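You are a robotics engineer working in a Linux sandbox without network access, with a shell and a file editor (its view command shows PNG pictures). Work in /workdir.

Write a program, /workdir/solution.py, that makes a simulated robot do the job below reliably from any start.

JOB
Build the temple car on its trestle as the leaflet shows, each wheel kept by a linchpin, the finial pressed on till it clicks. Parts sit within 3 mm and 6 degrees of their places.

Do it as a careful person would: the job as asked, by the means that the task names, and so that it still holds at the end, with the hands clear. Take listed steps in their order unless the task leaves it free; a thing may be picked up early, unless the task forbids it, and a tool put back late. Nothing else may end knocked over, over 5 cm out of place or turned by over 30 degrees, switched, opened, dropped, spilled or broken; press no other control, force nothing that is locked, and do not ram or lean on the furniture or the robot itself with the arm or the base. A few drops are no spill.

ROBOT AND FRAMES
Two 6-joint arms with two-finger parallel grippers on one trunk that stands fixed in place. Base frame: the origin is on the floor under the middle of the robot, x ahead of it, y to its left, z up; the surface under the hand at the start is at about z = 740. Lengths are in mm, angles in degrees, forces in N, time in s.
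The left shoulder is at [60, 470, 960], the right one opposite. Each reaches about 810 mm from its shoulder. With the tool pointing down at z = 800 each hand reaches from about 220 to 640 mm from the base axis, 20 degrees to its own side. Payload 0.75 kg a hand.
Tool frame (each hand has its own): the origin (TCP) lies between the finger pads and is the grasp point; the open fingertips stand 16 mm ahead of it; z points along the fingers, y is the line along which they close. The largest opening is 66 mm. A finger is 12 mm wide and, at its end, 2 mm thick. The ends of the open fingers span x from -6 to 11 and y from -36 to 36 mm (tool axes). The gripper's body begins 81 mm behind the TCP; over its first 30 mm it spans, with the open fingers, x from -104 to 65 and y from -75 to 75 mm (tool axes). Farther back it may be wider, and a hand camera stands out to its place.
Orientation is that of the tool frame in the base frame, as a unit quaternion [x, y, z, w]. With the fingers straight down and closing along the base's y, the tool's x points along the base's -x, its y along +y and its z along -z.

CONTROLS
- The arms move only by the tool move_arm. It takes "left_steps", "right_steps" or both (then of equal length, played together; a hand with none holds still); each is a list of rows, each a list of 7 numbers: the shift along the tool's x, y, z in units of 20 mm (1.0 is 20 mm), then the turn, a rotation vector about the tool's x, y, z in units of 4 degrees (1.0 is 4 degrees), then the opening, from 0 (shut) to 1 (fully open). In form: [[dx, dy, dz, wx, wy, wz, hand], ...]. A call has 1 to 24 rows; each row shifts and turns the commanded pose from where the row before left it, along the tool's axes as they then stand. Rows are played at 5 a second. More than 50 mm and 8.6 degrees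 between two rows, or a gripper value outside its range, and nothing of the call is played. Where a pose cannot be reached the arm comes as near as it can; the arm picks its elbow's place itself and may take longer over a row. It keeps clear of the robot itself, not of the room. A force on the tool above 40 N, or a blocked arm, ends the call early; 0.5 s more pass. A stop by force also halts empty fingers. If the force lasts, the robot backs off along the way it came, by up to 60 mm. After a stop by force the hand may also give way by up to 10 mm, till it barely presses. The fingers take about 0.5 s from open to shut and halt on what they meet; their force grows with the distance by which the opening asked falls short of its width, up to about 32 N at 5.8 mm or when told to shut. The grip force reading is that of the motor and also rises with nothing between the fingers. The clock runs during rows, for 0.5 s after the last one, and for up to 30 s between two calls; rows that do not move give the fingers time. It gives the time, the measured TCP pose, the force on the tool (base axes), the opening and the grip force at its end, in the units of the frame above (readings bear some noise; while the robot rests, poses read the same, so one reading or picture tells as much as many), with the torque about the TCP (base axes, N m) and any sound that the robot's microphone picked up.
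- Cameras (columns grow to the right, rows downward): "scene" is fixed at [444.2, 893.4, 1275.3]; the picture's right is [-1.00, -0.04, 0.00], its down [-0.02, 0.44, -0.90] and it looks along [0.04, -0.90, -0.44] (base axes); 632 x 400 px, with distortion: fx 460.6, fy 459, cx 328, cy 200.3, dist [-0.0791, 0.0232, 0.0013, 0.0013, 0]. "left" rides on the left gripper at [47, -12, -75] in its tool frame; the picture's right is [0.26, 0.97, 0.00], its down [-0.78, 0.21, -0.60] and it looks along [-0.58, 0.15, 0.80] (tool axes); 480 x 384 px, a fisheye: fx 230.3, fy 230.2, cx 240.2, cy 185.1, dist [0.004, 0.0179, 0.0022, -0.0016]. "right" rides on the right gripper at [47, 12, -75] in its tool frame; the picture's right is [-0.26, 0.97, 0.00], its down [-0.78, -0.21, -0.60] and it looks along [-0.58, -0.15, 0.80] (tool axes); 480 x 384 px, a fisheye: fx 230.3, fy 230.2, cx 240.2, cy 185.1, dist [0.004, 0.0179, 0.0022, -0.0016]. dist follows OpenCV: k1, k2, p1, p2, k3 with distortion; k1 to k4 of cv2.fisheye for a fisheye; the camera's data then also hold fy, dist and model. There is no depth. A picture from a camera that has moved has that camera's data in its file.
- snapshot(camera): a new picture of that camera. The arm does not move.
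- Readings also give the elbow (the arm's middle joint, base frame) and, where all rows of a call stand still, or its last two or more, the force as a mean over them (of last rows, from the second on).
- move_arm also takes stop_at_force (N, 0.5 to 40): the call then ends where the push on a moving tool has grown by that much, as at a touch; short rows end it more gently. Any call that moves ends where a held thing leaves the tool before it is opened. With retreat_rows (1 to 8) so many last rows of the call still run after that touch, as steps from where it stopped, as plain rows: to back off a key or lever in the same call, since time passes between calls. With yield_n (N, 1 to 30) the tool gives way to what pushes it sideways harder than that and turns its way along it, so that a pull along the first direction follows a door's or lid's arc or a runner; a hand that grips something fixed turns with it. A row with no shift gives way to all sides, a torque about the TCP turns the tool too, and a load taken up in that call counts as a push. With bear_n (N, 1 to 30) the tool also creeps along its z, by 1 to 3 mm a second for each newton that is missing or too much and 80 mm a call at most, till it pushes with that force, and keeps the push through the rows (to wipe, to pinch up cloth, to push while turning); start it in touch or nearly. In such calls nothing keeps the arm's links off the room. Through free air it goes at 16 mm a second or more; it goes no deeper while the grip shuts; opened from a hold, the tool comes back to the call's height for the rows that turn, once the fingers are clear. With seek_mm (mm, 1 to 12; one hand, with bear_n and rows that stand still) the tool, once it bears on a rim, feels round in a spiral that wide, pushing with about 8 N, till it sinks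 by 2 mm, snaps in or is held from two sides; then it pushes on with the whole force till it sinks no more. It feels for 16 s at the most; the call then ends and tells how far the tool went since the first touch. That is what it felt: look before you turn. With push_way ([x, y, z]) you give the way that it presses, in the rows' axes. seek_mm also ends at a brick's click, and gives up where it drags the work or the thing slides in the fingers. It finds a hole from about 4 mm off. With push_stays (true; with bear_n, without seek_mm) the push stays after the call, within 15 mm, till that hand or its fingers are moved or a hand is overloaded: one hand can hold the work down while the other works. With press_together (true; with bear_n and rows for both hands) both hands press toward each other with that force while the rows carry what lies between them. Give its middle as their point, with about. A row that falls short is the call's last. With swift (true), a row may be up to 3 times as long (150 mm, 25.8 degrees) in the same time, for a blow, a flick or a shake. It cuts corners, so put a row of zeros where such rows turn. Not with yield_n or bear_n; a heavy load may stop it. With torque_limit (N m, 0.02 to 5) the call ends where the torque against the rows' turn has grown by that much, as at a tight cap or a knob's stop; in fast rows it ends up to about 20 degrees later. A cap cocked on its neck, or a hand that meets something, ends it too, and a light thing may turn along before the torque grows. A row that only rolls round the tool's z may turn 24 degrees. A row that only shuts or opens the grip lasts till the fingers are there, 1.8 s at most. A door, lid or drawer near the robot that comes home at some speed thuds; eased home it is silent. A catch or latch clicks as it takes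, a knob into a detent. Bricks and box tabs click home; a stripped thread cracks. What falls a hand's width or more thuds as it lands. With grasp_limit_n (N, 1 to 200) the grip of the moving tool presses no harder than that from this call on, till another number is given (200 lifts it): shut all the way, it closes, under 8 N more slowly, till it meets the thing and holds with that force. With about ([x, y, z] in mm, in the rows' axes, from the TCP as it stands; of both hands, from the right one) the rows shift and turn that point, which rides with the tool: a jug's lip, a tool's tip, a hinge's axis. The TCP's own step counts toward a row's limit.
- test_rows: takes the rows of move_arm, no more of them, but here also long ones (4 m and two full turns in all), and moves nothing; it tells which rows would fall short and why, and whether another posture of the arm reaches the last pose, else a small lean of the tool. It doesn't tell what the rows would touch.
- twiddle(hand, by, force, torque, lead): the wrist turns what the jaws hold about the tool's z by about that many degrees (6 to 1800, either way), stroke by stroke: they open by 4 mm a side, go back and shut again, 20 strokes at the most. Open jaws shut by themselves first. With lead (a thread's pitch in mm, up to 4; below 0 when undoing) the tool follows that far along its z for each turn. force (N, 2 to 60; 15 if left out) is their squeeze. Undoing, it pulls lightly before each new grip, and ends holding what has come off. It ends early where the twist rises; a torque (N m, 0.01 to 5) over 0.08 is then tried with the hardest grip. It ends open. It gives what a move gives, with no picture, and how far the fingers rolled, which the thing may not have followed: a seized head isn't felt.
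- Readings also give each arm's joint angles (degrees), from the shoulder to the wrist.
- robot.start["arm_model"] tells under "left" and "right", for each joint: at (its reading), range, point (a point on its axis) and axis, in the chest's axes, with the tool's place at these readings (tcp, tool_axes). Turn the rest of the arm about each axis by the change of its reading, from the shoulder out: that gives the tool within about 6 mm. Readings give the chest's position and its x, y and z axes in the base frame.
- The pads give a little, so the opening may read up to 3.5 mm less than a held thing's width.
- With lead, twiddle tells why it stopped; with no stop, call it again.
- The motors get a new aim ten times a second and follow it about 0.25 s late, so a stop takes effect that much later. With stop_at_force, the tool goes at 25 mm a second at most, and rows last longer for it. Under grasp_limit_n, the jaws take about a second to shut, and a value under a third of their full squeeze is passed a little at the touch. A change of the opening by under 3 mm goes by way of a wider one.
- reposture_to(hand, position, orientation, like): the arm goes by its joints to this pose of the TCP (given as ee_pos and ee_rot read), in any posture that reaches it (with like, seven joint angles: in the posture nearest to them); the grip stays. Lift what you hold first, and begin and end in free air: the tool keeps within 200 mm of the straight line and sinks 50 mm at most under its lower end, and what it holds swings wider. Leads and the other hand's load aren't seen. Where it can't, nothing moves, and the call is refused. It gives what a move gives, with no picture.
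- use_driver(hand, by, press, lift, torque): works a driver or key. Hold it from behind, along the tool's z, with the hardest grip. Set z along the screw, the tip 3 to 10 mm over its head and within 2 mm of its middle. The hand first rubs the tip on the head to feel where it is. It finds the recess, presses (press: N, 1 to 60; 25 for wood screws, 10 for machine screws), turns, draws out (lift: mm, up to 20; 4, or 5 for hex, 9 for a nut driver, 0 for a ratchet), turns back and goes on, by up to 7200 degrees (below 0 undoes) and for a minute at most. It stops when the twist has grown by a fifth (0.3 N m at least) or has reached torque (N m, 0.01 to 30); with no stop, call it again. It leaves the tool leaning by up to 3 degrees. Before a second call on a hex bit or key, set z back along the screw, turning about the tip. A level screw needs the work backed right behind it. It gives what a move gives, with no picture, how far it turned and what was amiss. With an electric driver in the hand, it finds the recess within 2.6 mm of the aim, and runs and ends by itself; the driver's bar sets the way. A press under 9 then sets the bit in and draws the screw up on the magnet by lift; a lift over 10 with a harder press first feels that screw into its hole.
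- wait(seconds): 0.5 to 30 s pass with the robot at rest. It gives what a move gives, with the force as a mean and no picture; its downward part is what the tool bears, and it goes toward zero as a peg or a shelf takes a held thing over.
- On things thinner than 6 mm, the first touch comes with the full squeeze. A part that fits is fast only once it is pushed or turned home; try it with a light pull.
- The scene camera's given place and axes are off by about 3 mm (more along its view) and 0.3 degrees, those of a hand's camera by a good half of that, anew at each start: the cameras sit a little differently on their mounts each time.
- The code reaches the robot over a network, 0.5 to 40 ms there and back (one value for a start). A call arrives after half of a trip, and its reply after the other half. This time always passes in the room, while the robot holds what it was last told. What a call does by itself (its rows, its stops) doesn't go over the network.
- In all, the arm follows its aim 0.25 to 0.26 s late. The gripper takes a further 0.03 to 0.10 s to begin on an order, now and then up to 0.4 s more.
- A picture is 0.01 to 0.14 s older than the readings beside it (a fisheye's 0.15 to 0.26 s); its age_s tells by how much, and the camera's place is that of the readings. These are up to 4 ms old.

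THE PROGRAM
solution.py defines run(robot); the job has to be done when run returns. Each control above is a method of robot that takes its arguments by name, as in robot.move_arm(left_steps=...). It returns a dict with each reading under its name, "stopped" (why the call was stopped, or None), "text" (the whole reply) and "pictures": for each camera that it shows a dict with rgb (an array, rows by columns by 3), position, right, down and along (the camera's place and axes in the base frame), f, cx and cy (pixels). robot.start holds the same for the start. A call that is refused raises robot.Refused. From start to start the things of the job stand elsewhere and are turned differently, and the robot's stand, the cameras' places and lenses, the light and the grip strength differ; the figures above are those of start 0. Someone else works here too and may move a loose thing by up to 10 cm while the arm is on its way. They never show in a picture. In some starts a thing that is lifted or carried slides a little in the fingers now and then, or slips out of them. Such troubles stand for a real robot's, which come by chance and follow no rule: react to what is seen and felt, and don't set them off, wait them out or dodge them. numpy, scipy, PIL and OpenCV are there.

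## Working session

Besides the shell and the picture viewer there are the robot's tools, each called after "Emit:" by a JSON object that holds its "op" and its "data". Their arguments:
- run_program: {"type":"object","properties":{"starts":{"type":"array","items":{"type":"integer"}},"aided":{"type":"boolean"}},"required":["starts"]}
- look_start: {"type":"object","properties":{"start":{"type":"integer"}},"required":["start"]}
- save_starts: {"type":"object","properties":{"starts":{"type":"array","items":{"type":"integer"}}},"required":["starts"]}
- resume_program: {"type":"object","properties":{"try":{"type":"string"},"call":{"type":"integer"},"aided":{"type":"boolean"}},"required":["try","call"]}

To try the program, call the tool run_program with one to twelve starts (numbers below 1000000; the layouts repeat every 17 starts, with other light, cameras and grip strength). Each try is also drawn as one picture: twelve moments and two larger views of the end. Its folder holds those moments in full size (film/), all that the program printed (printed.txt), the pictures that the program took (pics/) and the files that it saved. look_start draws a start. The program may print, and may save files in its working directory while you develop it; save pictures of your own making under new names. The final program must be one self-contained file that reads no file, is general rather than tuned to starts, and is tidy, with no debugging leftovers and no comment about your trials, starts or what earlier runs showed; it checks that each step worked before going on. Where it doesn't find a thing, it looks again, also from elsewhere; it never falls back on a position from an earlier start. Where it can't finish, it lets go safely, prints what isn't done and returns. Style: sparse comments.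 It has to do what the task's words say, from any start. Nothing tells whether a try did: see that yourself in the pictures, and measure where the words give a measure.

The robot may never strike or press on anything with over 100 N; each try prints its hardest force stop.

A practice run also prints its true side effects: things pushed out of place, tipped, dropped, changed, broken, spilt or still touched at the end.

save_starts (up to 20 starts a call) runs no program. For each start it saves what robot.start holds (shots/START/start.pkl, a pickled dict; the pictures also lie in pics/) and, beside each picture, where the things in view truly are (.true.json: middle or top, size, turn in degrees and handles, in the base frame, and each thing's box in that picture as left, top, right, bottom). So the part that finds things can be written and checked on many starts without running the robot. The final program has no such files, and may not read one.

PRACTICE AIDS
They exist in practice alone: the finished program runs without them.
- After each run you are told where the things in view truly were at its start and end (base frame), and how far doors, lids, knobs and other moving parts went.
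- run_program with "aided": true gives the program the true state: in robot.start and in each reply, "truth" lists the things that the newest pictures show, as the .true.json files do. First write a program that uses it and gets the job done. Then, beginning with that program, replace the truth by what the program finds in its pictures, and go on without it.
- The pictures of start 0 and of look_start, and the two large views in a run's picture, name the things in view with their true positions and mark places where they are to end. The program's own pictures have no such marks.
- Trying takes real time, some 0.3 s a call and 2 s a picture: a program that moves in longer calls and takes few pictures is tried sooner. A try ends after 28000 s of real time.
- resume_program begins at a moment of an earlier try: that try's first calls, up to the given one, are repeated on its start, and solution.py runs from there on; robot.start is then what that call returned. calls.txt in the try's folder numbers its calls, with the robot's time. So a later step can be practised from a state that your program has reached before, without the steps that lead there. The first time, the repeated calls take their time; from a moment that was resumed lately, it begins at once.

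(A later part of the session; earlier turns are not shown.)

```bash
cd /workdir && cat src/h_grasp.py src/i_fit.py
```

```text
# ---------------------------------------------------------------- picking up

TIP = np.array((3.4, 0, 16.8))
HOPELESS = 25.0
Grasp = collections.namedtuple('Grasp', 'cost arm part flip tool width way')


@functools.cache
def grasps(kind, count):
    """Tool poses in a part's frame by style and spin, with each style's width and drawback."""
    tools, widths, costs = [], [], []
    bites = [(3.5, 0), (6, 0), (10, 0)] + [(4, 0.22), (4, 0.45)] * (count > 24 and kind.grips[0][1] > 15)
    for (height, radius), tilt, (bite, aside) in itertools.product(kind.grips, circle(count * 5 // 4), bites):
        rise = 2 * np.sin(tilt) ** 2 * (height < kind.low + 8)
        grip = -aside * radius * np.sign(np.sin(tilt)), 0, height + rise
        tool = frame(grip) @ turns(EY, np.pi - tilt) @ frame(bite * EZ - TIP)
        if clearance(carried(tool[None], hand_balls('left', 2 * radius + 3)), [Thing(kind.shapes)])[0] > 0:
            tools.append(turns(EZ, circle(count)) @ tool)
            widths.append(radius * (2 - 0.3 * aside ** 2))
            costs.append(0.4 - 0.4 * np.cos(tilt - 0.6) + 5 / bite + 11 * aside + 0.5 * (height != kind.grips[0][0]))
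    return np.array(tools), np.outer(widths, np.ones(count)), np.outer(costs, np.ones(count))


class Hands(Sight):
    """Chooses grasps and picks parts up."""

    def effort(self, arm, part, tools, widths, slack, way, extra=()):
        """How awkward it is to bring the open fingers to each tool pose, and to shift the part along its way."""
        stages = [tools @ frame(-back * EZ) for back in (0, 18, 45)]
        q = arm.solve(np.array(stages + [frame(shift) @ tools for shift in np.reshape(way, (-1, 3))[-2:]]))
        cost = strain(q).max(0)
        board, *things = *self.things(part), *self.fences, *extra
        checks = ((q[:1], [board], slack, 1.5, 0), (q[:1], things, slack, 3, -4), (q[:1], things, -2, 1.2, -4),
                  (q[1:3], things + [board], slack, 3, -4), (q[3:], things + [board], 0, 3, -4))
        for width, (postures, some, gape, near, least) in itertools.product(np.unique(widths), checks):
            k = np.isfinite(cost) & (widths == width)
            gap = clearance(arm.balls(postures[:, k], min(width + gape, OPEN)) * (1, 1, 1, 1.15), some, 12.0).min(0)
            cost[k] += np.where(gap > least, 2 * np.exp(-gap.clip(least) / near) - gap.clip(None, 0), np.inf)
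        return cost

    def ways_out(self, part):
        """Series of shifts by which a part comes free: off its peg, or out from under things and up."""
        if any(arm.load is part for arm in self.arms):
            return [[np.zeros(3)]]
        if shifts := part.way_off():
            return [shifts]

        def gaps(shifts, things):
            return clearance(carried(part.pose, part.kind.balls) + (shifts @ np.eye(3, 4))[..., None, :], things, 4.0)

        shifts = np.vstack([np.zeros(3)] + [far * turns(EZ, circle(16))[:, :3, 0] for far in (8, 16, 26, 40)])
        path = np.array([s * shifts + z * EZ for s, z in ((0.3, 2), (0.6, 2), *((1, z) for z in range(4, 60, 5)))])
        costs, ways = ((4 - gaps(path, self.things(part)[1:])) ** 2 + norm(shifts, axis=1) / 25).sum(0), []
        for shift in shifts[costs.argsort()[:(costs < 1.3 * costs.min() + 0.1).sum()]]:
            if all(norm((shift - way[-1])[:2]) > 25 for way in ways):
                lifts = shift + np.arange(35, 90, 10)[:, None] * EZ
                ways.append([3 * EZ, shift + 3 * EZ] * int(shift.any()) + [lifts[gaps(lifts, self.things(part)).argmax()]])
        return ways

    def styles(self, part, goal=None, lift=20 * EZ, count=24):
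        """For each arm, the grasps with which it can bring a part to a goal, with their costs."""
        found, period = {}, count // 4 if part.kind is ROOF else 1
        for arm in self.arms:
            tools, widths, costs = grasps(part.kind, count)
            if goal is not None:
                costs = costs + self.effort(arm, part, goal @ tools, widths, 6, lift)
                costs = np.tile(costs.reshape(len(tools), -1, period).min(1), count // period)
            found[arm] = [a[np.isfinite(costs)] for a in (tools, widths, costs)]
        return found

    def best_grasp(self, part, styles, extra=()):
        """Which of these grasps suits the part best as it lies."""
        best = Grasp(np.inf, *6 * [None])
        for arm, flip, way in itertools.product(styles, part.kind.flips, self.ways_out(part)):
            tools, widths, costs = (a[styles[arm][2] < best.cost] for a in styles[arm])
            if len(tools):
                poses = part.pose @ flip @ tools
                costs += self.effort(arm, part, poses, widths, 8, way, extra)
                for tried in part.tried:
                    costs += 1.5 * np.exp(3 * ((poses * tried)[:, :3, :3].sum((1, 2)) - 3))
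                if costs[k := costs.argmin()] < best.cost:
                    best = Grasp(costs[k], arm, part, flip, tools[k], widths[k], way)
        return best

    def standoff(self, arm, tool):
        """A pose back along the fingers from which the open hand can travel freely."""
        poses = np.array([shifted(tool @ frame(-far * EZ), up * EZ) for up in (0, 20) for far in (45, 60, 75, 30)])
        q = arm.solve(poses)
        good = np.isfinite(strain(q))
        if not good.any():
            raise Trouble(f'the {arm.name} arm has no room to draw back')
        gaps = np.minimum(self.room(arm, q[good], arm.gape), self.apart(arm, q[good]) - 15)
        return poses[good][(gaps.clip(None, 14) - 12 * (np.flatnonzero(good) > 3)).argmax()]

    def approach(self, grasp):
        _, arm, part, flip, tool, width, way = grasp
        tool, slacks = part.pose @ flip @ tool, np.array([8, 10, 14])
        part.tried.append(tool)
        costs = self.effort(arm, part, np.array(3 * [tool]), width + slacks, 0, way) + 12 / slacks
        arm.opening = min(width + slacks[costs.argmin()], OPEN)
        self.travel(arm, arm.solve(self.standoff(arm, tool)))

    def close_on(self, grasp):
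        _, arm, part, flip, tool, width, _ = grasp
        pose, arm.engaged, part.doubtful = part.pose @ flip, True, True
        arm.glide(pose @ tool @ frame(-12 * EZ))
        arm.glide(pose @ tool, stride=4)
        for _ in range(3):
            if norm(arm.miss[:3]) > 1.5:
                arm.step(pose @ tool)
        if norm(arm.miss[:3]) > 6:
            raise Trouble(f'the fingers do not get to the {part.kind.name}')
        arm.grip(width + 1.5)
        arm.grip(0)
        note('gripped', width, arm.width, offset(arm.tool(), pose @ tool)[:3])
        if not -4 - width / 25 < arm.width - width < 2.5:
            raise Trouble(f'the fingers missed the {part.kind.name}')
        hold = inv(arm.tool()) @ pose
        arm.load, arm.hold, arm.girth = part, shifted(hold, -apply(hold @ tool, TIP) * EY), arm.width

    def pick(self, grasp):
        arm, part = grasp.arm, grasp.part
        self.approach(grasp)
        before = part.pose
        fit = self.refine(part, [self.look(arm)], spread((2, 2, 0.6), (1, 1, 3)), rough=True)
        note('before grasp', part.kind.name, offset(part.pose, before) / np.repeat((1, DEG), 3), fit.share, fit.count)
        if fit.share < 0.3 or norm(offset(part.pose, before) * np.repeat((1, 30), 3)) > 4:
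            part.pose, part.doubtful = before, part.confirmed < 2
        for other in self.loose():
            if other.doubtful and norm(other.middle - part.middle) < 280:
                raise Trouble(f'the {other.kind.name} is not where it was seen')
        self.close_on(grasp)
        self.draw_out(arm, grasp.way)

    def draw_out(self, arm, shifts):
        start = arm.tool()
        for shift in shifts:
            arm.glide(shifted(start, shift), stride=9)
        arm.engaged = False

    def let_go(self, arm):
        arm.load, arm.busy, arm.astray, arm.engaged = None, False, False, True
        arm.relax()
        arm.grip(arm.width + 8)
        arm.glide(arm.tool() @ frame(-10 * EZ), stride=5)
        arm.engaged = False
        arm.glide(self.standoff(arm, arm.tool(arm.want) @ frame(10 * EZ)), stride=18)


# ---------------------------------------------------------------- putting on

FAINT = 0.18


class Fitter(Hands):
    """Brings a held part to its place."""

    def aim_at(self, arm, place, lift):
        """The place, spun about its axis as suits the arm best, and the effort."""
        goals = place @ turns(EZ, circle(4 if arm.load.kind is ROOF else 180))
        tools = goals @ inv(arm.hold)
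        cost = self.effort(arm, arm.load, tools, np.full(len(goals), arm.width + 1), 6, lift)
        cost += 0.1 * np.nan_to_num(norm(arm.solve(tools) - arm.q, axis=1))
        return goals[cost.argmin()], cost.min()

    def close_up(self, arm, mouth, kind=None):
        """A view that is true to what a part goes onto, and in which the hands hide no more than they do."""
        view = self.look(arm)
        if kind:
            below = {ROOF: PILLAR, ORANGE: ROOF, BLUE: ROOF, WHITE: ROOF, FINIAL: ROOF}.get(kind)
            outline = Outline(view, [p for p in self.parts if p.kind is below and p.fitted] or [self.car],
                              self.things() + view.hands + [self.leaflet], 2)
            outline.bold /= 1 + (norm(outline.x - mouth, axis=1) / (15 + kind.radius)) ** 4
            fit = Fit([outline], mouth, spread(1.0 if below else 0.5, 0.01)).fine()
            view.pose = inv(fit.move) @ view.pose
            note('  close up', arm.name, fit.nudge[:3], fit.share, fit.count, view.pose[:3, 3] - mouth)
        view.usable = view.lens
        return view

    def observe(self, arm, mouth, axis, anew):
        """The arms that see the place, once the other hand's camera has been brought to another side of it."""
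        own, last = (unit((a.tool() @ a.mount)[:3, 3] - mouth) for a in (arm, arm.other))

        def favour(ways):
            cost = 3 * (ways @ own) ** 2 + 2 * (ways @ axis) ** 2 + 2 * anew * (ways @ last > 0.95)
            if arm.load.kind is PIN:
                for up in 12, 22, 32:
                    ground = cast(self.things(arm.load) + [self.leaflet], mouth + up * axis, -ways)[1]
                    cost += 0.15 * (ground != PAINT['mat']) + 0.2 * (ground == PAINT['none'])
            return cost

        marks = mouth + np.array([(4 * a, 4 * b, z) for a, b in CORNERS for z in (2, 14)]) @ swing(EZ, axis).T
        arm.busy, arm.other.opening = True, OPEN
        there = self.face(arm.other, mouth + 5 * axis, favour, (170, 210, 260, 330), marks, (arm.load,))
        return [arm] + [arm.other] * there

    def measure_hold(self, arm, views):
        """Finds how the part lies in the fingers, and tells how well the views bear that out."""
        part, tool, found = arm.load, arm.tool(), []
        pad = apply(tool, TIP - 6 * EZ)
        guesses = [180] * (180 in part.kind.rests) + [0, 15, -15, 35, -35, 60, -60]
        for turn, rough in [(0, False)] + [(turn, True) for turn in guesses]:
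            part.pose = frame(pad, rot(turn * DEG * tool[:3, 1])) @ frame(-pad) @ tool @ arm.hold
            cov = spread((4, 1, 4), (3, 8, 3), tool) if rough else spread((1, 0.5, 1), (1.5, 3, 1.5), tool)
            fit = self.refine(part, views, cov, pad, rough)
            found.append((fit.share * (0.8 if rough else 1), part.pose))
            if rough and turn < 180 and max(share for share, _ in found) > 0.4:
                break
        share, pose = max(found, key=lambda match: match[0])
        change = offset(pose, tool @ arm.hold)
        note('  hold', [round(f[0], 2) for f in found], change / np.repeat((1, DEG), 3))
        if share > FAINT:
            arm.hold = inv(tool) @ pose
        part.pose = tool @ arm.hold
        sketch(self, views, part)
        if share > FAINT and norm(change * np.repeat((1, 40), 3)) > 5:
            raise Trouble(f'the {part.kind.name} has slid in the fingers')
        return share

    def insert(self, arm, goal, axis, depth):
        """Feeds the held part in, step by step, until it is home or goes no farther."""
        def height():
            return (arm.load.pose - goal)[:3, 3] @ axis

        level, free, trail = height(), arm.bias.copy(), []
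        leeway = np.r_[2.5 + 2.5 * np.abs(axis), np.full(3, DEG)]
        floor = -1.5 * axis[2]
        while height() > floor + 0.7 and (len(trail) < 6 or trail[-5] - trail[-1] > 1) and not arm.clicked:
            stride = 5 if 7 < height() < depth - 6 else 2
            level = max(np.clip(level - stride, height() - stride - 1.5, height() - 1), floor)
            arm.step(shifted(goal, level * axis), arm.hold)
            if height() > depth + 1:
                free = arm.bias.copy()
            arm.bias = np.clip(arm.bias, free - leeway, free + leeway)
            trail.append(height())
            note('   in', round(level, 1), (arm.load.pose - goal)[:3, 3], arm.miss[3:] / DEG, arm.bias[:3], arm.reply[arm.name + '_force'])
            if height() < 1.5 and level <= floor and trail[-2:][0] - trail[-1] < 0.3:
                break
        if arm.load.kind is not FINIAL or not depth:
            return height() < 2 + axis[2] * min(depth / 4, 3.5) or not depth
        for _ in range(20):
            if arm.clicked or height() > depth - 4:
                break
            arm.step(shifted(goal, (height() - 4) * axis), arm.hold)
            note('   press', (arm.load.pose - goal)[:3, 3], arm.bias[:3], arm.reply[arm.name + '_force'], arm.width)
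        return arm.clicked

    def put(self, arm, place, axis=EZ, depth=0.0):
        """Brings the held part to a place along an axis, lets go, and sees where it has come to rest."""
        part, kind, lift = arm.load, arm.load.kind, run_up(axis, depth)
        mouth = apply(place, (kind.low + depth) * EZ) if depth else apply(place, kind.middle)
        goal, share = self.aim_at(arm, place, lift)[0], 0
        self.travel(arm, arm.solve(shifted(goal, lift) @ inv(arm.hold)), 28)
        for attempt in range(6):
            if attempt % 2 == 0 or share < 0.3:
                eyes = self.observe(arm, mouth, axis, attempt > 0)
            arm.glide(shifted(goal, run_up(axis, depth, 12)), arm.hold, 3)
            share = self.measure_hold(arm, [self.close_up(eye, mouth, kind) for eye in eyes])
            if share < (FAINT if attempt else 0.3):
                continue
            if kind is not ROOF:
                goal = frame(goal[:3, 3], swing(part.pose[:3, 2], goal[:3, 2]) @ part.pose[:3, :3])
            target = shifted(goal, swing(EZ, axis) @ rot(attempt * np.pi / 2 * EZ) @ EX * 0.8 * (attempt > 1))
            arm.engaged = True
            arm.glide(shifted(target, run_up(axis, depth, 7)), arm.hold, 2)
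            if self.insert(arm, target, axis, depth):
                break
            note('JAM', kind.name, (arm.load.pose - goal)[:3, 3])
            arm.relax()
            for short in (7, 18):
                arm.glide(shifted(goal, run_up(axis, depth, short)), arm.hold, 6)
            arm.engaged = False
        else:
            arm.astray = True
            raise Trouble(f'the {kind.name} would not go on')
        self.let_go(arm)
        part.pose, part.confirmed = goal, 0
        views = [self.close_up(eye, mouth, kind) for eye in eyes]
        fit = self.refine(part, views, spread(1.5, 3))
        part.doubtful = fit.share < 0.3 or not part.sits_at(place)
        note('placed', kind.name, offset(part.pose, goal) / np.repeat((1, DEG), 3), fit.share)
        sketch(self, views, part)
```

```bash
cd /workdir && cat src/a_base.py src/c_models.py src/f_motion.py
```

```text
"""Builds the temple car with two arms, guided by edge models of the parts in the hand cameras."""
import collections
import copy
import functools
import itertools

import cv2
import numpy as np
from scipy.optimize import least_squares
from scipy.spatial.distance import cdist
from scipy.spatial.transform import Rotation

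EX, EY, EZ = np.eye(3)
DEG = np.pi / 180
SIDE = {'left': 1, 'right': -1}
CORNERS = [(1, 1), (1, -1), (-1, 1), (-1, -1)]
norm = np.linalg.norm


class Trouble(Exception):
    """A step did not work and has to be tried anew."""


def unit(v):
    v = np.asarray(v, float)
    return v / np.maximum(norm(v, axis=-1, keepdims=True), 1e-12)


def skew(v):
    return np.array([[0, -v[2], v[1]], [v[2], 0, -v[0]], [-v[1], v[0], 0]])


def rot(v):
    a = norm(v)
    if a < 1e-12:
        return np.eye(3)
    k = skew(np.asarray(v) / a)
    return np.eye(3) + np.sin(a) * k + (1 - np.cos(a)) * k @ k


def rotvec(m):
    return Rotation.from_matrix(m[:3, :3]).as_rotvec()


def angle(a, b):
    return np.arctan2(norm(skew(a) @ b), np.dot(a, b))


def swing(a, b):
    """The shortest turn that takes direction a to direction b."""
    axis = skew(a) @ b
    if norm(axis) < 1e-9:
        axis = skew(a) @ (EX if abs(a[0]) < 0.9 else EY)
    return rot(unit(axis) * angle(a, b))


def frame(p=(0, 0, 0), r=np.eye(3)):
    t = np.eye(4)
    t[:3, :3], t[:3, 3] = r, p
    return t


def inv(t):
    return frame(-t[:3, :3].T @ t[:3, 3], t[:3, :3].T)


def apply(t, x):
    return np.asarray(x, float) @ t[:3, :3].T + t[:3, 3]


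def turns(axis, angles):
    """Frames turned about one axis by each of the angles."""
    k, a = np.pad(skew(axis), (0, 1)), np.asarray(angles, float)[..., None, None]
    return np.eye(4) + np.sin(a) * k + (1 - np.cos(a)) * (k @ k)


def circle(count):
    return np.arange(count) * 2 * np.pi / count


def shifted(t, d):
    return frame(d) @ t


def nudged(t, d):
    """Shifts t by d[:3] and turns it about its own origin by d[3:], in the outer frame's axes."""
    return frame(t[:3, 3] + d[:3], rot(d[3:]) @ t[:3, :3])


def offset(a, b):
    """The nudge that takes b to a."""
    return np.r_[a[:3, 3] - b[:3, 3], rotvec(a[:3, :3] @ b[:3, :3].T)]


def spread(shift, turn, axes=np.eye(4)):
    """Covariance of a nudge from its deviations in mm and degrees along the axes of a frame."""
    root = np.kron(np.eye(2), axes[:3, :3]) * np.r_[np.ones(3) * shift, np.ones(3) * turn * DEG]
    return root @ root.T


# ---------------------------------------------------------------- the kit, in the frame of its board

DECK, AXLE, TABLE = 61.7, 31.8, -18.0


def span(half, middle=0.0):
    return middle - half, middle + half


def sockets(height):
    return [Lathe([(5.4, 0.02, 'socket'), (0, 0.02)], frame((38 * a, 38 * b, height))) for a, b in CORNERS]


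def board_model():
    shapes = [Box((-194, 114), span(424), (-2, 0), 'mat'), Box(span(83.7), span(45.6), (0, 20.9), 'teak')]
    for s in (1, -1):
        shapes += [Box(span(12.9, -35), span(35.8, 182.5 * s), (0, 21.3), 'teak'),
                   Box(span(14.9, 55), span(43.8, 182.5 * s), (0, 13.1), 'teak'),
                   Box(span(29.5, 30), span(3.8, 325 + 20 * s), (0, 8.2), 'teak')]
        shapes += [Box(span(19.6, -125), span(3.2, y + 9.6 * s), (0, 11.3), 'teak') for y in (-215, -150, 150, 215)]
    return Thing(shapes, [Box((-200, 120), span(430), (TABLE, -1), 'teak'),
                          Box((-236, 500), span(700), (-60, TABLE), 'table'),
                          Box((-260, -236), span(700), (-60, TABLE), 'none')] +
                 [Box(span(3, 80 * s), span(30), (20, 32), 'teak') for s in (1, -1)] +
                 [Box(span(2.5, 18 * s - 125), span(7, y * t), (0, 6), 'teak') for s, t in CORNERS for y in (150, 215)])


def car_model():
    shapes = [Box(span(69.9), span(49.9), (50.3, DECK), 'red'),
              Lathe([(3.8, DECK, 'beech'), (3.8, 69), (2.8, 70), (0, 70)])] + sockets(DECK)
    for a, b in CORNERS:
        shapes += [Lathe([(9.2, 40, 'yellow'), (9.2, 52.4), (6, 52.4, 'beech'), (6, 91.8), (4.5, 93.8), (0, 93.8)],
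                         frame((48 * a, 0, AXLE), swing(EZ, b * EY))),
                   CrossHole(2, 6, frame((48 * a, 82 * b, AXLE)))]
    return Thing(shapes, [Box(span(76), span(50), (42, 46), 'yellow'), Box(span(68), span(48), (45, 52), 'yellow'),
                          Box(span(64), span(36), (20, 45), 'hole')])


def leaflet_model(pose, half=218):
    return Thing([], [Box((-5, 280), span(half), (0, 300), 'none', taper=((90, 200), span(half)))], pose)


def dome(paint, band, radius, *curve):
    return [Lathe([(0, 0, 'hole'), (4.3, 0, paint), (radius - 1, 0), (radius, 1.3), (radius, 3, band),
                   (radius, 5.7, paint), *curve, (4.3, curve[-1][1], 'hole'), (0, curve[-1][1])])]


class Kind:
    """A sort of part: the heights and radii at which it may be gripped, and the tilts in which it can rest."""

    def __init__(self, name, depth, shapes, grips, rests):
        self.name, self.depth, self.shapes, self.grips, self.rests = name, depth, shapes, grips, rests
        corners = np.vstack([apply(shape.at, shape.corners) for shape in shapes])
        self.low, self.high = corners[:, 2].min(), corners[:, 2].max()
        self.middle, self.radius = EZ * (self.low + self.high) / 2, corners[:, 0].max()
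        self.size = norm(corners - self.middle, axis=1).max()
        self.flips = [np.eye(4)] + [frame(2 * self.middle) @ turns(EX, np.pi)] * (rests[0] == 90)
        rng, found = np.random.default_rng(0), []
        for eye in 1000 * unit(rng.normal(size=(60, 3))):
            rays = unit(self.middle + self.size * rng.uniform(-1, 1, (500, 3)) - eye)
            far, paint, normal, _ = cast([Thing(shapes)], eye, rays)
            found.append(np.c_[eye + np.minimum(far, 1e4)[:, None] * rays, normal, paint][paint > 0])
        found = np.vstack(found)
        gaps, order = np.full(len(found), np.inf), [0]
        for _ in range(299):
            gaps = np.minimum(gaps, norm(found[:, :3] - found[order[-1], :3], axis=1))
            order.append(gaps.argmax())
        self.skin, self.normals, self.paints = found[order, :3], found[order, 3:6], found[order, 6].astype(int)
        near = cdist(self.skin, found[:, :3]) < max(3, self.radius / 6)
        plain = ((near & (self.paints[:, None] == found[:, 6])).sum(1) / near.sum(1)) ** 4
        plain *= (self.normals * self.skin)[:, :2].sum(1) > -1
        self.weights = plain / np.sqrt(np.bincount(self.paints, plain)[self.paints] + 5)
        self.weights /= self.weights.mean()
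        self.balls = np.c_[self.skin - self.normals, np.full(len(order), 1.0)][:90]


def run_up(axis, depth, short=18):
    """The shift from a place to where its part is that far short of the mouth; level runs come in from above."""
    return axis * (depth + short) + EZ * (1 - axis[2]) * (short - 7)


class Part(Thing):
    def __init__(self, kind, pose=None):
        super().__init__(kind.shapes, pose=pose)
        self.kind, self.fitted, self.doubtful = kind, False, False
        self.confirmed, self.losses, self.tried = 0, 0, []

    @property
    def middle(self):
        return apply(self.pose, self.kind.middle)

    def gap(self, place):
        """How far the part's middle is from that of a place, in the place's axes."""
        return apply(inv(place), self.middle) - self.kind.middle

    def sits_at(self, place):
        lean = min(angle((self.pose @ flip)[:3, 2], place[:3, 2]) for flip in self.kind.flips)
        return norm(self.gap(place)) < 2.4 and lean < 5.5 * DEG

    def way_off(self):
        """The shifts, if any, that draw the part off a peg or out of a socket of the car."""
        gaps = [(place, self.gap(place)) for kind, place in STEPS if kind is self.kind]
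        return [run_up(place[:3, 2], self.kind.depth - gap[2], short) for place, gap in gaps for short in (7, 18)
                if norm(gap[:2]) < 6 and abs(gap[2]) < self.kind.depth + 12]


WHEEL = Kind('wheel', 40, [Lathe([
    (7, -9, 'yellow'), (11.8, -9), (11.8, -5.25, 'red'), (14.7, -5.25, 'green'), (18.8, -5.25, 'red'),
    (23.2, -5.25, 'yellow'), (25.5, -5.25, 'red'), (28.4, -5.25), (28.4, 5.25), (25.5, 5.25, 'yellow'),
    (23.2, 5.25, 'red'), (18.8, 5.25, 'green'), (14.7, 5.25, 'red'), (11.8, 5.25, 'yellow'), (11.8, 9),
    (7, 9, 'hole'), (7, -9)])], [(0, 28.4), (2.5, 28.4)], (90, 0))
PIN = Kind('linchpin', 20, [Lathe([
    (0, 0, 'beech'), (1, 0.1), (1.75, 1.8), (1.75, 20, 'black'), (5.8, 20), (5.8, 29.5), (4.7, 33), (2.7, 36),
    (0, 36)])], [(26.5, 5.8)], (82,))
SEAT = Kind('lotus seat', 8.3, [Lathe([
    (0, 0, 'hole'), (4.3, 0, 'pink'), (15.9, 0), (15.9, 10.2), (11.3, 10.2), (11.5, 16.5), (18.3, 26), (18.3, 27.7),
    (5.6, 27.7, 'white'), (8.9, 34), (6.3, 41.8), (0, 48)])], [(6.5, 15.9), (27, 18)], (0, 86))
PILLAR = Kind('pillar', 11, [Lathe([
    (0, 0, 'beech'), (3.4, 0), (4.9, 2.3), (4.9, 11, 'green'), (8.9, 11), (8.9, 13.1, 'yellow'), (8.9, 18.2, 'green'),
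    (8.9, 19.5), (6, 24.4), (7.6, 42, 'red'), (7.6, 48, 'green'), (6, 65.6), (8.9, 70.5), (8.9, 71.8, 'yellow'),
    (8.9, 76.9, 'green'), (8.9, 79), (4.9, 79, 'beech'), (4.9, 87.7), (3.4, 90), (0, 90)])],
    [(45, 7.5), (75, 8.9)], (90, 0))
ROOF = Kind('roof', 11, [Box(span(51.9), span(51.9), (0, 7.3), 'red'), Lathe([
    (29, 7.3, 'green'), (29.6, 9, 'yellow'), (29.6, 19.5), (25.7, 24.2), (4, 24.2, 'beech'), (4, 89.5), (2.8, 91),
    (0, 91)])] + sockets(7.3), [(45, 4)], (0, 122))
ORANGE = Kind('orange dome', 67, dome('orange', 'black', 27, (26, 10.4), (21.7, 15.8), (14.8, 18)), [(6, 27)], (0, 180))
BLUE = Kind('blue dome', 49, dome('blue', 'beech', 22, (20.2, 10.7), (16.1, 15.2), (11.2, 17)), [(6, 22)], (0, 180))
WHITE = Kind('white dome', 32, dome('white', 'red', 17, (16.6, 10.5), (14, 16.7), (8.5, 22)), [(7, 17)], (0, 180))
FINIAL = Kind('finial', 10, [Lathe([
    (0, 0, 'gold'), (8.7, 0), (8.7, 10.6), (5.4, 14), (7.9, 17.5), (6.5, 21.6), (2.9, 29), (0, 35.5)])],
    [(7.5, 8.7)], (0, 92))
KINDS = WHEEL, PIN, SEAT, PILLAR, ROOF, ORANGE, BLUE, WHITE, FINIAL

RACKS = [(kind, frame((x, y * s, 3))) for kind, x, ys in ((PIN, -35, (160, 205)), (PILLAR, 55, (155, 210)))
         for y in ys for s in (1, -1)]
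STEPS = ([(WHEEL, frame((48 * a, 63.2 * b, AXLE), swing(EZ, b * EY))) for a, b in CORNERS] +
         [(PIN, frame((48 * a, 82 * b, 18.4))) for a, b in CORNERS] + [(SEAT, frame(62 * EZ))] +
         [(PILLAR, frame((38 * a, 38 * b, 51))) for a, b in CORNERS] +
         [(kind, frame((130.3 + z) * EZ)) for kind, z in ((ROOF, 0), (ORANGE, 24), (BLUE, 42), (WHITE, 59), (FINIAL, 81))])


# ---------------------------------------------------------------- getting about

class Room:
    """What stands where, and how the arms get past it."""

    def __init__(self, robot):
        self.robot = robot
        self.arms = left, right = [Arm(robot, name) for name in SIDE]
        left.other, right.other = right, left
        self.board, self.car = board_model(), car_model()
        self.leaflet = leaflet_model(frame((160, 130, TABLE)), 330)
        self.trunk = Thing([], [Box((-300, 200), span(610), (0, 835), 'none')] +
                           [Box(span(90, 60), span(90, 470 * s), (835, 900), 'none') for s in (1, -1)])
        self.parts, self.fences = [], [self.leaflet, Thing([], [Box(span(260), span(460), (0, 100), 'none')])]
        self.anchor(frame((-520, 0, -760)), self.arms)

    def anchor(self, base, arms):
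        self.trunk.pose = base
        for arm in arms:
            arm.stand = arm.base = base @ arm.shoulder

    def things(self, *but):
        parts = [p for p in self.parts if p.pose is not None and p not in but]
        return [self.board, self.car, self.trunk] + parts

    def room(self, arm, q, width, hold=None, load=None, but=()):
        """The gap between the things and an arm in the postures q, with what it holds."""
        balls = arm.balls(q, width)
        if load:
            balls = np.concatenate([balls, carried(arm.tool(q) @ hold, load.kind.balls)], -2)
        return clearance(balls, self.things(load, arm.other.load, *but) + self.fences)

    def body(self, arm, q):
        balls = arm.balls(q, arm.gape)[..., arm.coarse, :]
        if arm.load:
            balls = np.concatenate([balls, carried(arm.tool(q) @ arm.hold, arm.load.kind.balls[::3])], -2)
        return balls

    def apart(self, arm, q):
        """The gap between the two arms."""
        a, b = self.body(arm, q), self.body(arm.other, arm.other.q)
        gap = cdist(a[..., :3].reshape(-1, 3), b[:, :3]) - b[:, 3]
        return (gap.min(1).reshape(a.shape[:-1]) - a[..., 3]).min(-1)

    def route(self, arm, goal):
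        """The shortest of a family of joint paths that rise, cross over and come down."""
        def gaps(q):
            return np.minimum(self.room(arm, q, arm.gape, arm.hold, arm.load), self.apart(arm, q) - 15)

        ends = np.array([arm.q, goal])
        tips, tight = arm.tool(ends)[:, :3, 3], gaps(ends)

        @functools.cache
        def free(i, j, margin):
            q = np.linspace(nodes[i], nodes[j], int(lengths[i, j] / (1.6 * DEG)) + 2)
            need = np.minimum(tight - 2, 0.5 * margin) + margin / 120 * cdist(arm.tool(q)[:, :3, 3], tips)
            return all((gaps(q[k]) > need[k].min(1).clip(None, margin)).all() for k in np.s_[::4, :])

        lifts = [(0, -s, e, 0, 0, 0) for s, e in ((0, 0), (4, 0), (4, 6), (8, 2), (9, 12), (6, -8), (14, 5), (16, 20),
                                                  (14, -12), (24, 12), (24, -15), (36, 30))]
        nodes = np.clip((ends[:, None] + np.array(lifts) * DEG).reshape(-1, 6), *(LIMITS + [[-0.1], [0.08]]))
        nodes = np.vstack([nodes, np.r_[ends[:, 0].mean(), 0, 85 * DEG, ends[:, 3:].mean(0)]])
        lengths = cdist(*2 * [nodes * (1, 1, 0.8, 0.4, 0.4, 0.25)])
        n = len(lifts)
        paths = [list(dict.fromkeys((0, i, *via, n + j, n))) for i in range(n) for j in range(n) for via in ((), (-1,))]
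        paths.sort(key=lambda p: lengths[p[:-1], p[1:]].sum() + 0.03 * len(p))
        for margin, path in itertools.product((24, 10), paths):
            if all(free(*edge, margin) for edge in sorted(zip(path, path[1:]), key=lambda edge: lengths[edge])):
                return nodes[path]

    def travel(self, arm, goal, pace=36.0):
        path = self.route(arm, goal) if self.apart(arm, goal) > 15 else None
        if path is None and not arm.other.busy:
            self.park(arm.other)
            path = self.route(arm, goal)
        if path is None:
            raise Trouble(f'no free way for the {arm.name} arm')
        arm.follow(path, pace)

    def park(self, arm):
        goal = np.array([-10 * SIDE[arm.name], 0, 95, 0, 60, 0]) * DEG
        if np.abs(arm.q - goal).max() > 3 * DEG and (path := self.route(arm, goal)) is not None:
            arm.follow(path)

    def vantages(self, arm, spot, favour, distances=(190, 240), marks=None, but=()):
        """Postures from which the arm's camera sees the spot, the best first."""
        sight = inv(arm.mount @ turns(EX, 21 * DEG))
        ways = turns(EZ, np.arange(0, 360, 15) * DEG)[:, None] @ turns(EY, np.arange(107, 180, 13) * DEG)
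        ways = (ways[..., None, :, :] @ turns(EZ, np.arange(0, 360, 30) * DEG)).reshape(-1, 4, 4)
        tools = np.concatenate([frame(spot) @ ways @ frame(-far * EZ) @ sight for far in distances])
        q, eyes = arm.solve(tools), (tools @ arm.mount)[:, :3, 3]
        cost = strain(q) + favour(unit(eyes - spot)) + norm(eyes - spot, axis=1) / 200
        cost += 0.25 * np.nan_to_num(norm(q - arm.q, axis=1))
        order = np.argsort(cost)[:min(np.isfinite(cost).sum(), 600)]
        for some in np.array_split(order, len(order) // 40 + 1):
            good = self.room(arm, q[some], arm.gape, arm.hold, arm.load) > 26
            if arm.other.busy:
                good &= self.apart(arm, q[some]) > 50
            for k in some[good]:
                if marks is not None:
                    hands = arm.other.things() if arm.other.busy else []
                    far = cast(self.things(*but) + hands, eyes[k], unit(marks - eyes[k]))[0]
                    if (far > norm(marks - eyes[k], axis=1) - 2).mean() < 0.6:
                        continue
                yield q[k]

    def face(self, arm, spot, favour, *args, **kwargs):
        for q in itertools.islice(self.vantages(arm, np.asarray(spot, float), favour, *args, **kwargs), 0, 30, 6):
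            try:
                self.travel(arm, q)
                return True
            except Trouble as trouble:
                print(trouble)
        return False
```

```bash
cd /workdir && cat src/e_arm.py
```

```text
# ---------------------------------------------------------------- arms

OPEN = 66.0
UPPER, FOREARM, WRIST = np.array([59.55, 0, 300]), 300.0, 199.8
LIMITS = np.array([(-120, 120), (-60, 71), (24, 160), (-166, 166), (16, 119), (-166, 166)]).T * DEG
MOUNT = {'left': frame((47.1, -12.5, -75.2), rot((-0.5444, -0.4185, 1.2644))),
         'right': frame((47.1, 12.5, -75.2), rot((-0.4482, -0.5827, 1.7594)))}
HAND = [Box(span(30), span(75), (-110, -79), 'hand'), Box(span(32), span(36), (-235, -110), 'hand'),
        Box((-112, -30), span(25), (-142, -92), 'hand')]


def links(q):
    """Frames of the upper arm, the forearm, the wrist and the tool, seen from the shoulder."""
    q = np.moveaxis(q, -1, 0)
    upper = turns(EZ, q[0]) @ turns(EY, q[1])
    fore = upper @ frame(UPPER) @ turns(EY, q[2])
    wrist = fore @ frame(FOREARM * EZ) @ turns(EZ, q[3]) @ turns(EY, q[4])
    return upper, fore, wrist, wrist @ turns(EZ, q[5]) @ frame(WRIST * EZ)


def joints(tool):
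    x, y, z = np.moveaxis(tool[..., :3, 3] - WRIST * tool[..., :3, 2], -1, 0)
    far, upper = np.sqrt(x * x + y * y + z * z), norm(UPPER)
    waist, line = np.arctan2(y, x), np.arccos(z / far)
    with np.errstate(invalid='ignore'):
        shoulder = line - np.arccos((upper ** 2 + far ** 2 - FOREARM ** 2) / (2 * upper * far)) - angle(UPPER, EZ)
        fore = line + np.arccos((FOREARM ** 2 + far ** 2 - upper ** 2) / (2 * FOREARM * far))
    m = turns(EY, -fore) @ turns(EZ, -waist) @ tool
    return np.stack([waist, shoulder, fore - shoulder, np.arctan2(m[..., 1, 2], m[..., 0, 2]),
                     np.arccos(np.clip(m[..., 2, 2], -1, 1)), np.arctan2(m[..., 2, 1], -m[..., 2, 0])], -1)


def strain(q):
    """Grows as joints come near their limits."""
    room = np.nan_to_num(np.minimum(q - LIMITS[0], LIMITS[1] - q)).clip(0) / DEG
    return np.where(room.min(-1) > 0, (np.exp(-room / 10) + 6 * np.exp(-room / 0.7)).sum(-1), np.inf)


def fingers(width):
    """The two fingertips, and the rest of the fingers."""
    tips, rest = [], []
    for s in (1, -1):
        end, knee, root = (s * (width / 2 + np.array(y)) for y in ((0, 1.4), (4.5, 20.2), (6.5, 29)))
        tips.append(Box((-17.8, 17.7), knee, (-28, 16.8), 'hand', taper=((-1.45, 8.4), end)))
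        rest += [Box((-27, 34), root, (-48, -28), 'hand', taper=((-17.8, 17.7), knee)),
                 Box((-27, 34), root, (-79, -48), 'hand')]
    return tips, rest


@functools.cache
def hand_balls(name, width):
    """Balls that cover the gripper, its wrist and what is mounted on it."""
    balls = [(x, y, -93, 16) for x in (-17, 20) for y in np.linspace(-62, 62, 8)]
    balls += [(0, y, -108, 30) for y in (-45, 45)] + [(0, 0, z, 46) for z in (-128, -170, -212)]
    balls += [(-86, -10, -116, 26), (-86, 10, -116, 26), (-52, 0, -114, 25), (51, -13 * SIDE[name], -83, 15)]
    for s in (1, -1):
        for back in (1, 3.2, 6, 10, 15, 22, 31, 42, 54, 66, 80):
            radius = min(0.9 + 0.17 * back, 14)
            low, high = max(-1.45 - 0.365 * back, -24) + 0.7 * radius, 8.4 + 0.21 * back - 0.7 * radius
            high += 8 * (back == 66)
            balls += [(x, s * (width / 2 + 0.1 * back + radius), 16.8 - back, radius)
                      for x in np.linspace(low, high, 4 if back < 5 else 3)]
    return np.array(balls)


def carried(poses, balls):
    centres = balls[:, :3] @ np.swapaxes(poses[..., :3, :3], -1, -2) + poses[..., None, :3, 3]
    return np.concatenate([centres, np.broadcast_to(balls[:, 3:], centres.shape[:-1] + (1,))], -1)


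class Arm:
    """One arm in the board's frame. It learns the errors of its readings from its camera."""

    PRIOR = np.r_[np.full(6, 2.5 * DEG), np.full(3, 30), 0.3 * DEG, 0.3 * DEG, 2 * DEG]

    def __init__(self, robot, name):
        self.robot, self.name = robot, name
        self.shoulder = frame((60, 470 * SIDE[name], 960))
        self.stand = self.base = self.shoulder
        self.mount, self.errors, self.sights = MOUNT[name], np.zeros(12), []
        self.way, self.bias, self.miss = np.zeros((3, 6))
        self.opening, self.load, self.hold, self.girth = OPEN, None, None, 0.0
        self.busy = self.engaged = self.slipped = self.astray = self.clicked = False
        self.white, self.selfies = PAINTS['mat'], []
        self.read(robot.start)
        self.aim = self.want = self.q
        radii = self.balls(self.q, OPEN)[:, 3]
        self.coarse = (radii > 14.5) | (np.arange(len(radii)) % 4 == 0)

    @property
    def gape(self):
        return self.width if self.load else self.opening

    def read(self, reply):
        turn = Rotation.from_quat(reply[self.name + '_ee_rot']).as_matrix()
        self.q = joints(inv(self.shoulder) @ frame(reply[self.name + '_ee_pos'], turn))
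        if self.load:
            self.load.pose = self.tool() @ self.hold
            self.slipped |= abs(reply[self.name + '_width'] - self.width) > 2.5
        self.width, self.reply = reply[self.name + '_width'], reply
        self.clicked |= any(sound in str(reply.get('heard')) for sound in ('snap', 'click'))

    def call(self, control, **arguments):
        reply = control(**arguments)
        for arm in self, self.other:
            arm.read(reply)

    def tool(self, q=None):
        return self.base @ links((self.q if q is None else q) + self.errors[:6])[-1]

    def solve(self, tool):
        return joints(inv(self.base) @ tool) - self.errors[:6]

    def slopes(self, point):
        """How a frame that rides with the tool moves with each joint."""
        here = self.tool() @ point
        return np.array([offset(t @ point, here) for t in self.tool(self.q + 1e-5 * np.eye(6))]).T / 1e-5

    def calibrate(self, camera, cov):
        """Refits joint offsets and base to all camera poses found so far, and most closely to this one."""
        self.sights.append((self.q, camera, cov))
        q, seen, cov = (np.array(a) for a in zip(*self.sights[:-40][:8], *self.sights[-40:]))
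        floor = np.r_[np.ones(len(q) - 1), 0.1][:, None, None] * spread(0.4, 0.1)
        weight = np.linalg.inv(np.linalg.cholesky(cov + floor))

        def misses(errors):
            cameras = nudged(self.stand, errors[6:]) @ links(q + errors[:6])[-1] @ self.mount
            turn = Rotation.from_matrix(seen[:, :3, :3] @ cameras[:, :3, :3].swapaxes(1, 2)).as_rotvec()
            miss = np.einsum('nij,nj->ni', weight, np.c_[seen[:, :3, 3] - cameras[:, :3, 3], turn])
            return np.r_[miss.ravel(), errors / self.PRIOR]

        self.errors = least_squares(misses, self.errors, x_scale=self.PRIOR, loss='soft_l1', f_scale=2, max_nfev=12).x
        self.base = nudged(self.stand, self.errors[6:])
        self.read(self.reply)

    def balls(self, q, width):
        upper, fore, _, tool = (self.base @ t for t in links(q + self.errors[:6]))
        along = np.linspace(0, 1, 6)[:, None]
        return np.concatenate([carried(tool, hand_balls(self.name, width)),
                               carried(fore, along * (0, 0, 260, 0) + (0, 0, 0, 48)),
                               carried(upper, along[2:] * (0, 0, 300, 0) + (0, 0, 0, 55))], -2)

    def things(self):
        """The gripper and the forearm as they stand."""
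        tips, rest = fingers(self.width)
        fore = self.base @ links(self.q + self.errors[:6])[1]
        eye = Box((42, 67), span(13, -13 * SIDE[self.name]), (-98, -80), 'hand')
        return [Thing(tips, rest + HAND + [eye], self.tool()),
                Thing([], [Box(span(30), span(34), (-50, FOREARM), 'hand')], fore)]

    def send(self, aims):
        """Plays joint aims as rows; the robot keeps the last aim between calls."""
        aims = np.vstack([self.aim, *aims])
        aims[:, 1] = aims[:, 1].clip(None, 69.9 * DEG)
        poses = links(aims)[-1]
        steps = [inv(a) @ b for a, b in zip(poses, poses[1:])]
        rows = [np.r_[s[:3, 3] / 20, rotvec(s) / (4 * DEG), self.opening / OPEN].round(6).tolist() for s in steps]
        for first in range(0, len(rows), 24):
            self.call(self.robot.move_arm, **{self.name + '_steps': rows[first:first + 24]})
            if stopped := self.reply['stopped'] or 'out of reach' * ('out of reach' in self.reply['text']):
                note('STOP', self.reply['text'][:200].replace('\n', ' '))
                self.repose()
                raise Trouble(f'the {self.name} arm stopped: {stopped}')
        self.aim = aims[-1]
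        for arm in self, self.other:
            if arm.slipped:
                raise Trouble(f'a part has slipped in the {arm.name} hand')

    def repose(self):
        """An absolute move to where the arm is, after which the robot's aim is known exactly."""
        self.way, self.bias, self.miss = np.zeros((3, 6))
        self.aim, self.want = self.q + self.lead(self.q), self.q
        tool = self.shoulder @ links(self.aim)[-1]
        like = np.insert(self.aim / DEG * ((-1, 1, 1, -1, 1, -1) if self.name == 'left' else 1), 2, 0)
        self.call(self.robot.reposture_to, hand=self.name, position=tool[:3, 3].tolist(), like=like.tolist(),
                  orientation=Rotation.from_matrix(tool[:3, :3]).as_quat().tolist())

    def grip(self, opening):
        self.opening = min(opening, OPEN)
        self.settle()

    def settle(self, aims=()):
        """Ends a move with the joints' friction unloaded, so that the arm does not creep."""
        last = [self.aim, *aims][-1] - self.lead(self.want)
        self.way = np.zeros(6)
        self.send([*aims] + 2 * [last + self.lead(self.want)])

    def relax(self):
        """Aims at where the arm is, so that it presses on nothing."""
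        (self.way, self.bias, self.miss), self.want = np.zeros((3, 6)), self.q
        self.send(np.linspace(self.aim, self.q + self.lead(self.q), 3)[1:])

    def lead(self, q):
        """How far the aim has to run ahead of the joints, against their sag and their friction."""
        reach = norm(links(q)[-1][:2, 3]) / 1000
        sag = np.array([0, 0.33 + 1.9 * reach, 0.1 + 0.65 * reach, 0, 0, 0])
        play = np.array([0.11, 0.5 + 1.2 * reach, 0.32, 0.08, 0.15, 0.08])
        return (play * self.way - sag) * DEG

    def follow(self, path, pace=36.0):
        aims = [self.aim]
        for a, b in zip(path, path[1:]):
            self.way = np.sign(b - a)
            start, end = aims[-1], b + self.lead(b)
            poses = links(np.linspace(start, end, 21))[-1]
            moves = np.array([offset(s, t) for s, t in zip(poses, poses[1:])])
            count = 20 * max(norm(moves[:, :3], axis=1).max() / pace, norm(moves[:, 3:], axis=1).max() / (7.5 * DEG))
            count = int(max(count, np.abs(end - start).max() / (10 * DEG)))
            share = np.cumsum(np.r_[0.4, np.ones(count), 0.5, 0.2])
            aims += list(start + (end - start) * share[:, None] / share[-1])
        self.bias, self.want = np.zeros(6), path[-1]
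        self.settle(aims[1:] + 2 * aims[-1:])
        self.learn(np.eye(4))

    def learn(self, point):
        self.miss = offset(self.tool(self.want) @ point, self.tool() @ point)
        self.bias += self.miss * np.repeat((0.45, 0.15), 3)

    def step(self, target, point=np.eye(4)):
        """One short move that brings a frame on the tool to the target."""
        want, aim = (self.solve(t @ inv(point)) for t in (target, nudged(target, self.bias)))
        if not np.isfinite(want + aim).all():
            raise Trouble(f'the {self.name} arm is at the end of its reach')
        slopes = self.slopes(point)
        move = want - self.want + 0.5 * np.linalg.solve(slopes, self.miss * np.repeat((1, 0), 3))
        move *= norm(slopes[:3], axis=0) + 20
        way, before = self.way, self.lead(want)
        self.way = np.clip(way + 2 * move, -1, 1)
        start, end = self.aim + self.lead(want) - before, aim + self.lead(want)
        count = int(norm(offset(self.tool(end), self.tool(start)) * np.repeat((1, 100), 3)) / 7) + 1
        self.want = want
        self.send(np.linspace(start, end, count + 1)[int(abs(self.way - way)[1] < 0.5):])
        self.learn(point)

    def glide(self, target, point=np.eye(4), stride=12.0):
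        """A straight move in corrected steps."""
        start = self.tool(self.want) @ point
        way = offset(target, start)
        count = int(max(norm(way[:3]) / stride, norm(way[3:]) / (5 * DEG)) + 0.99)
        for k in range(1, count + 1):
            self.step(nudged(start, way * k / count), point)
```

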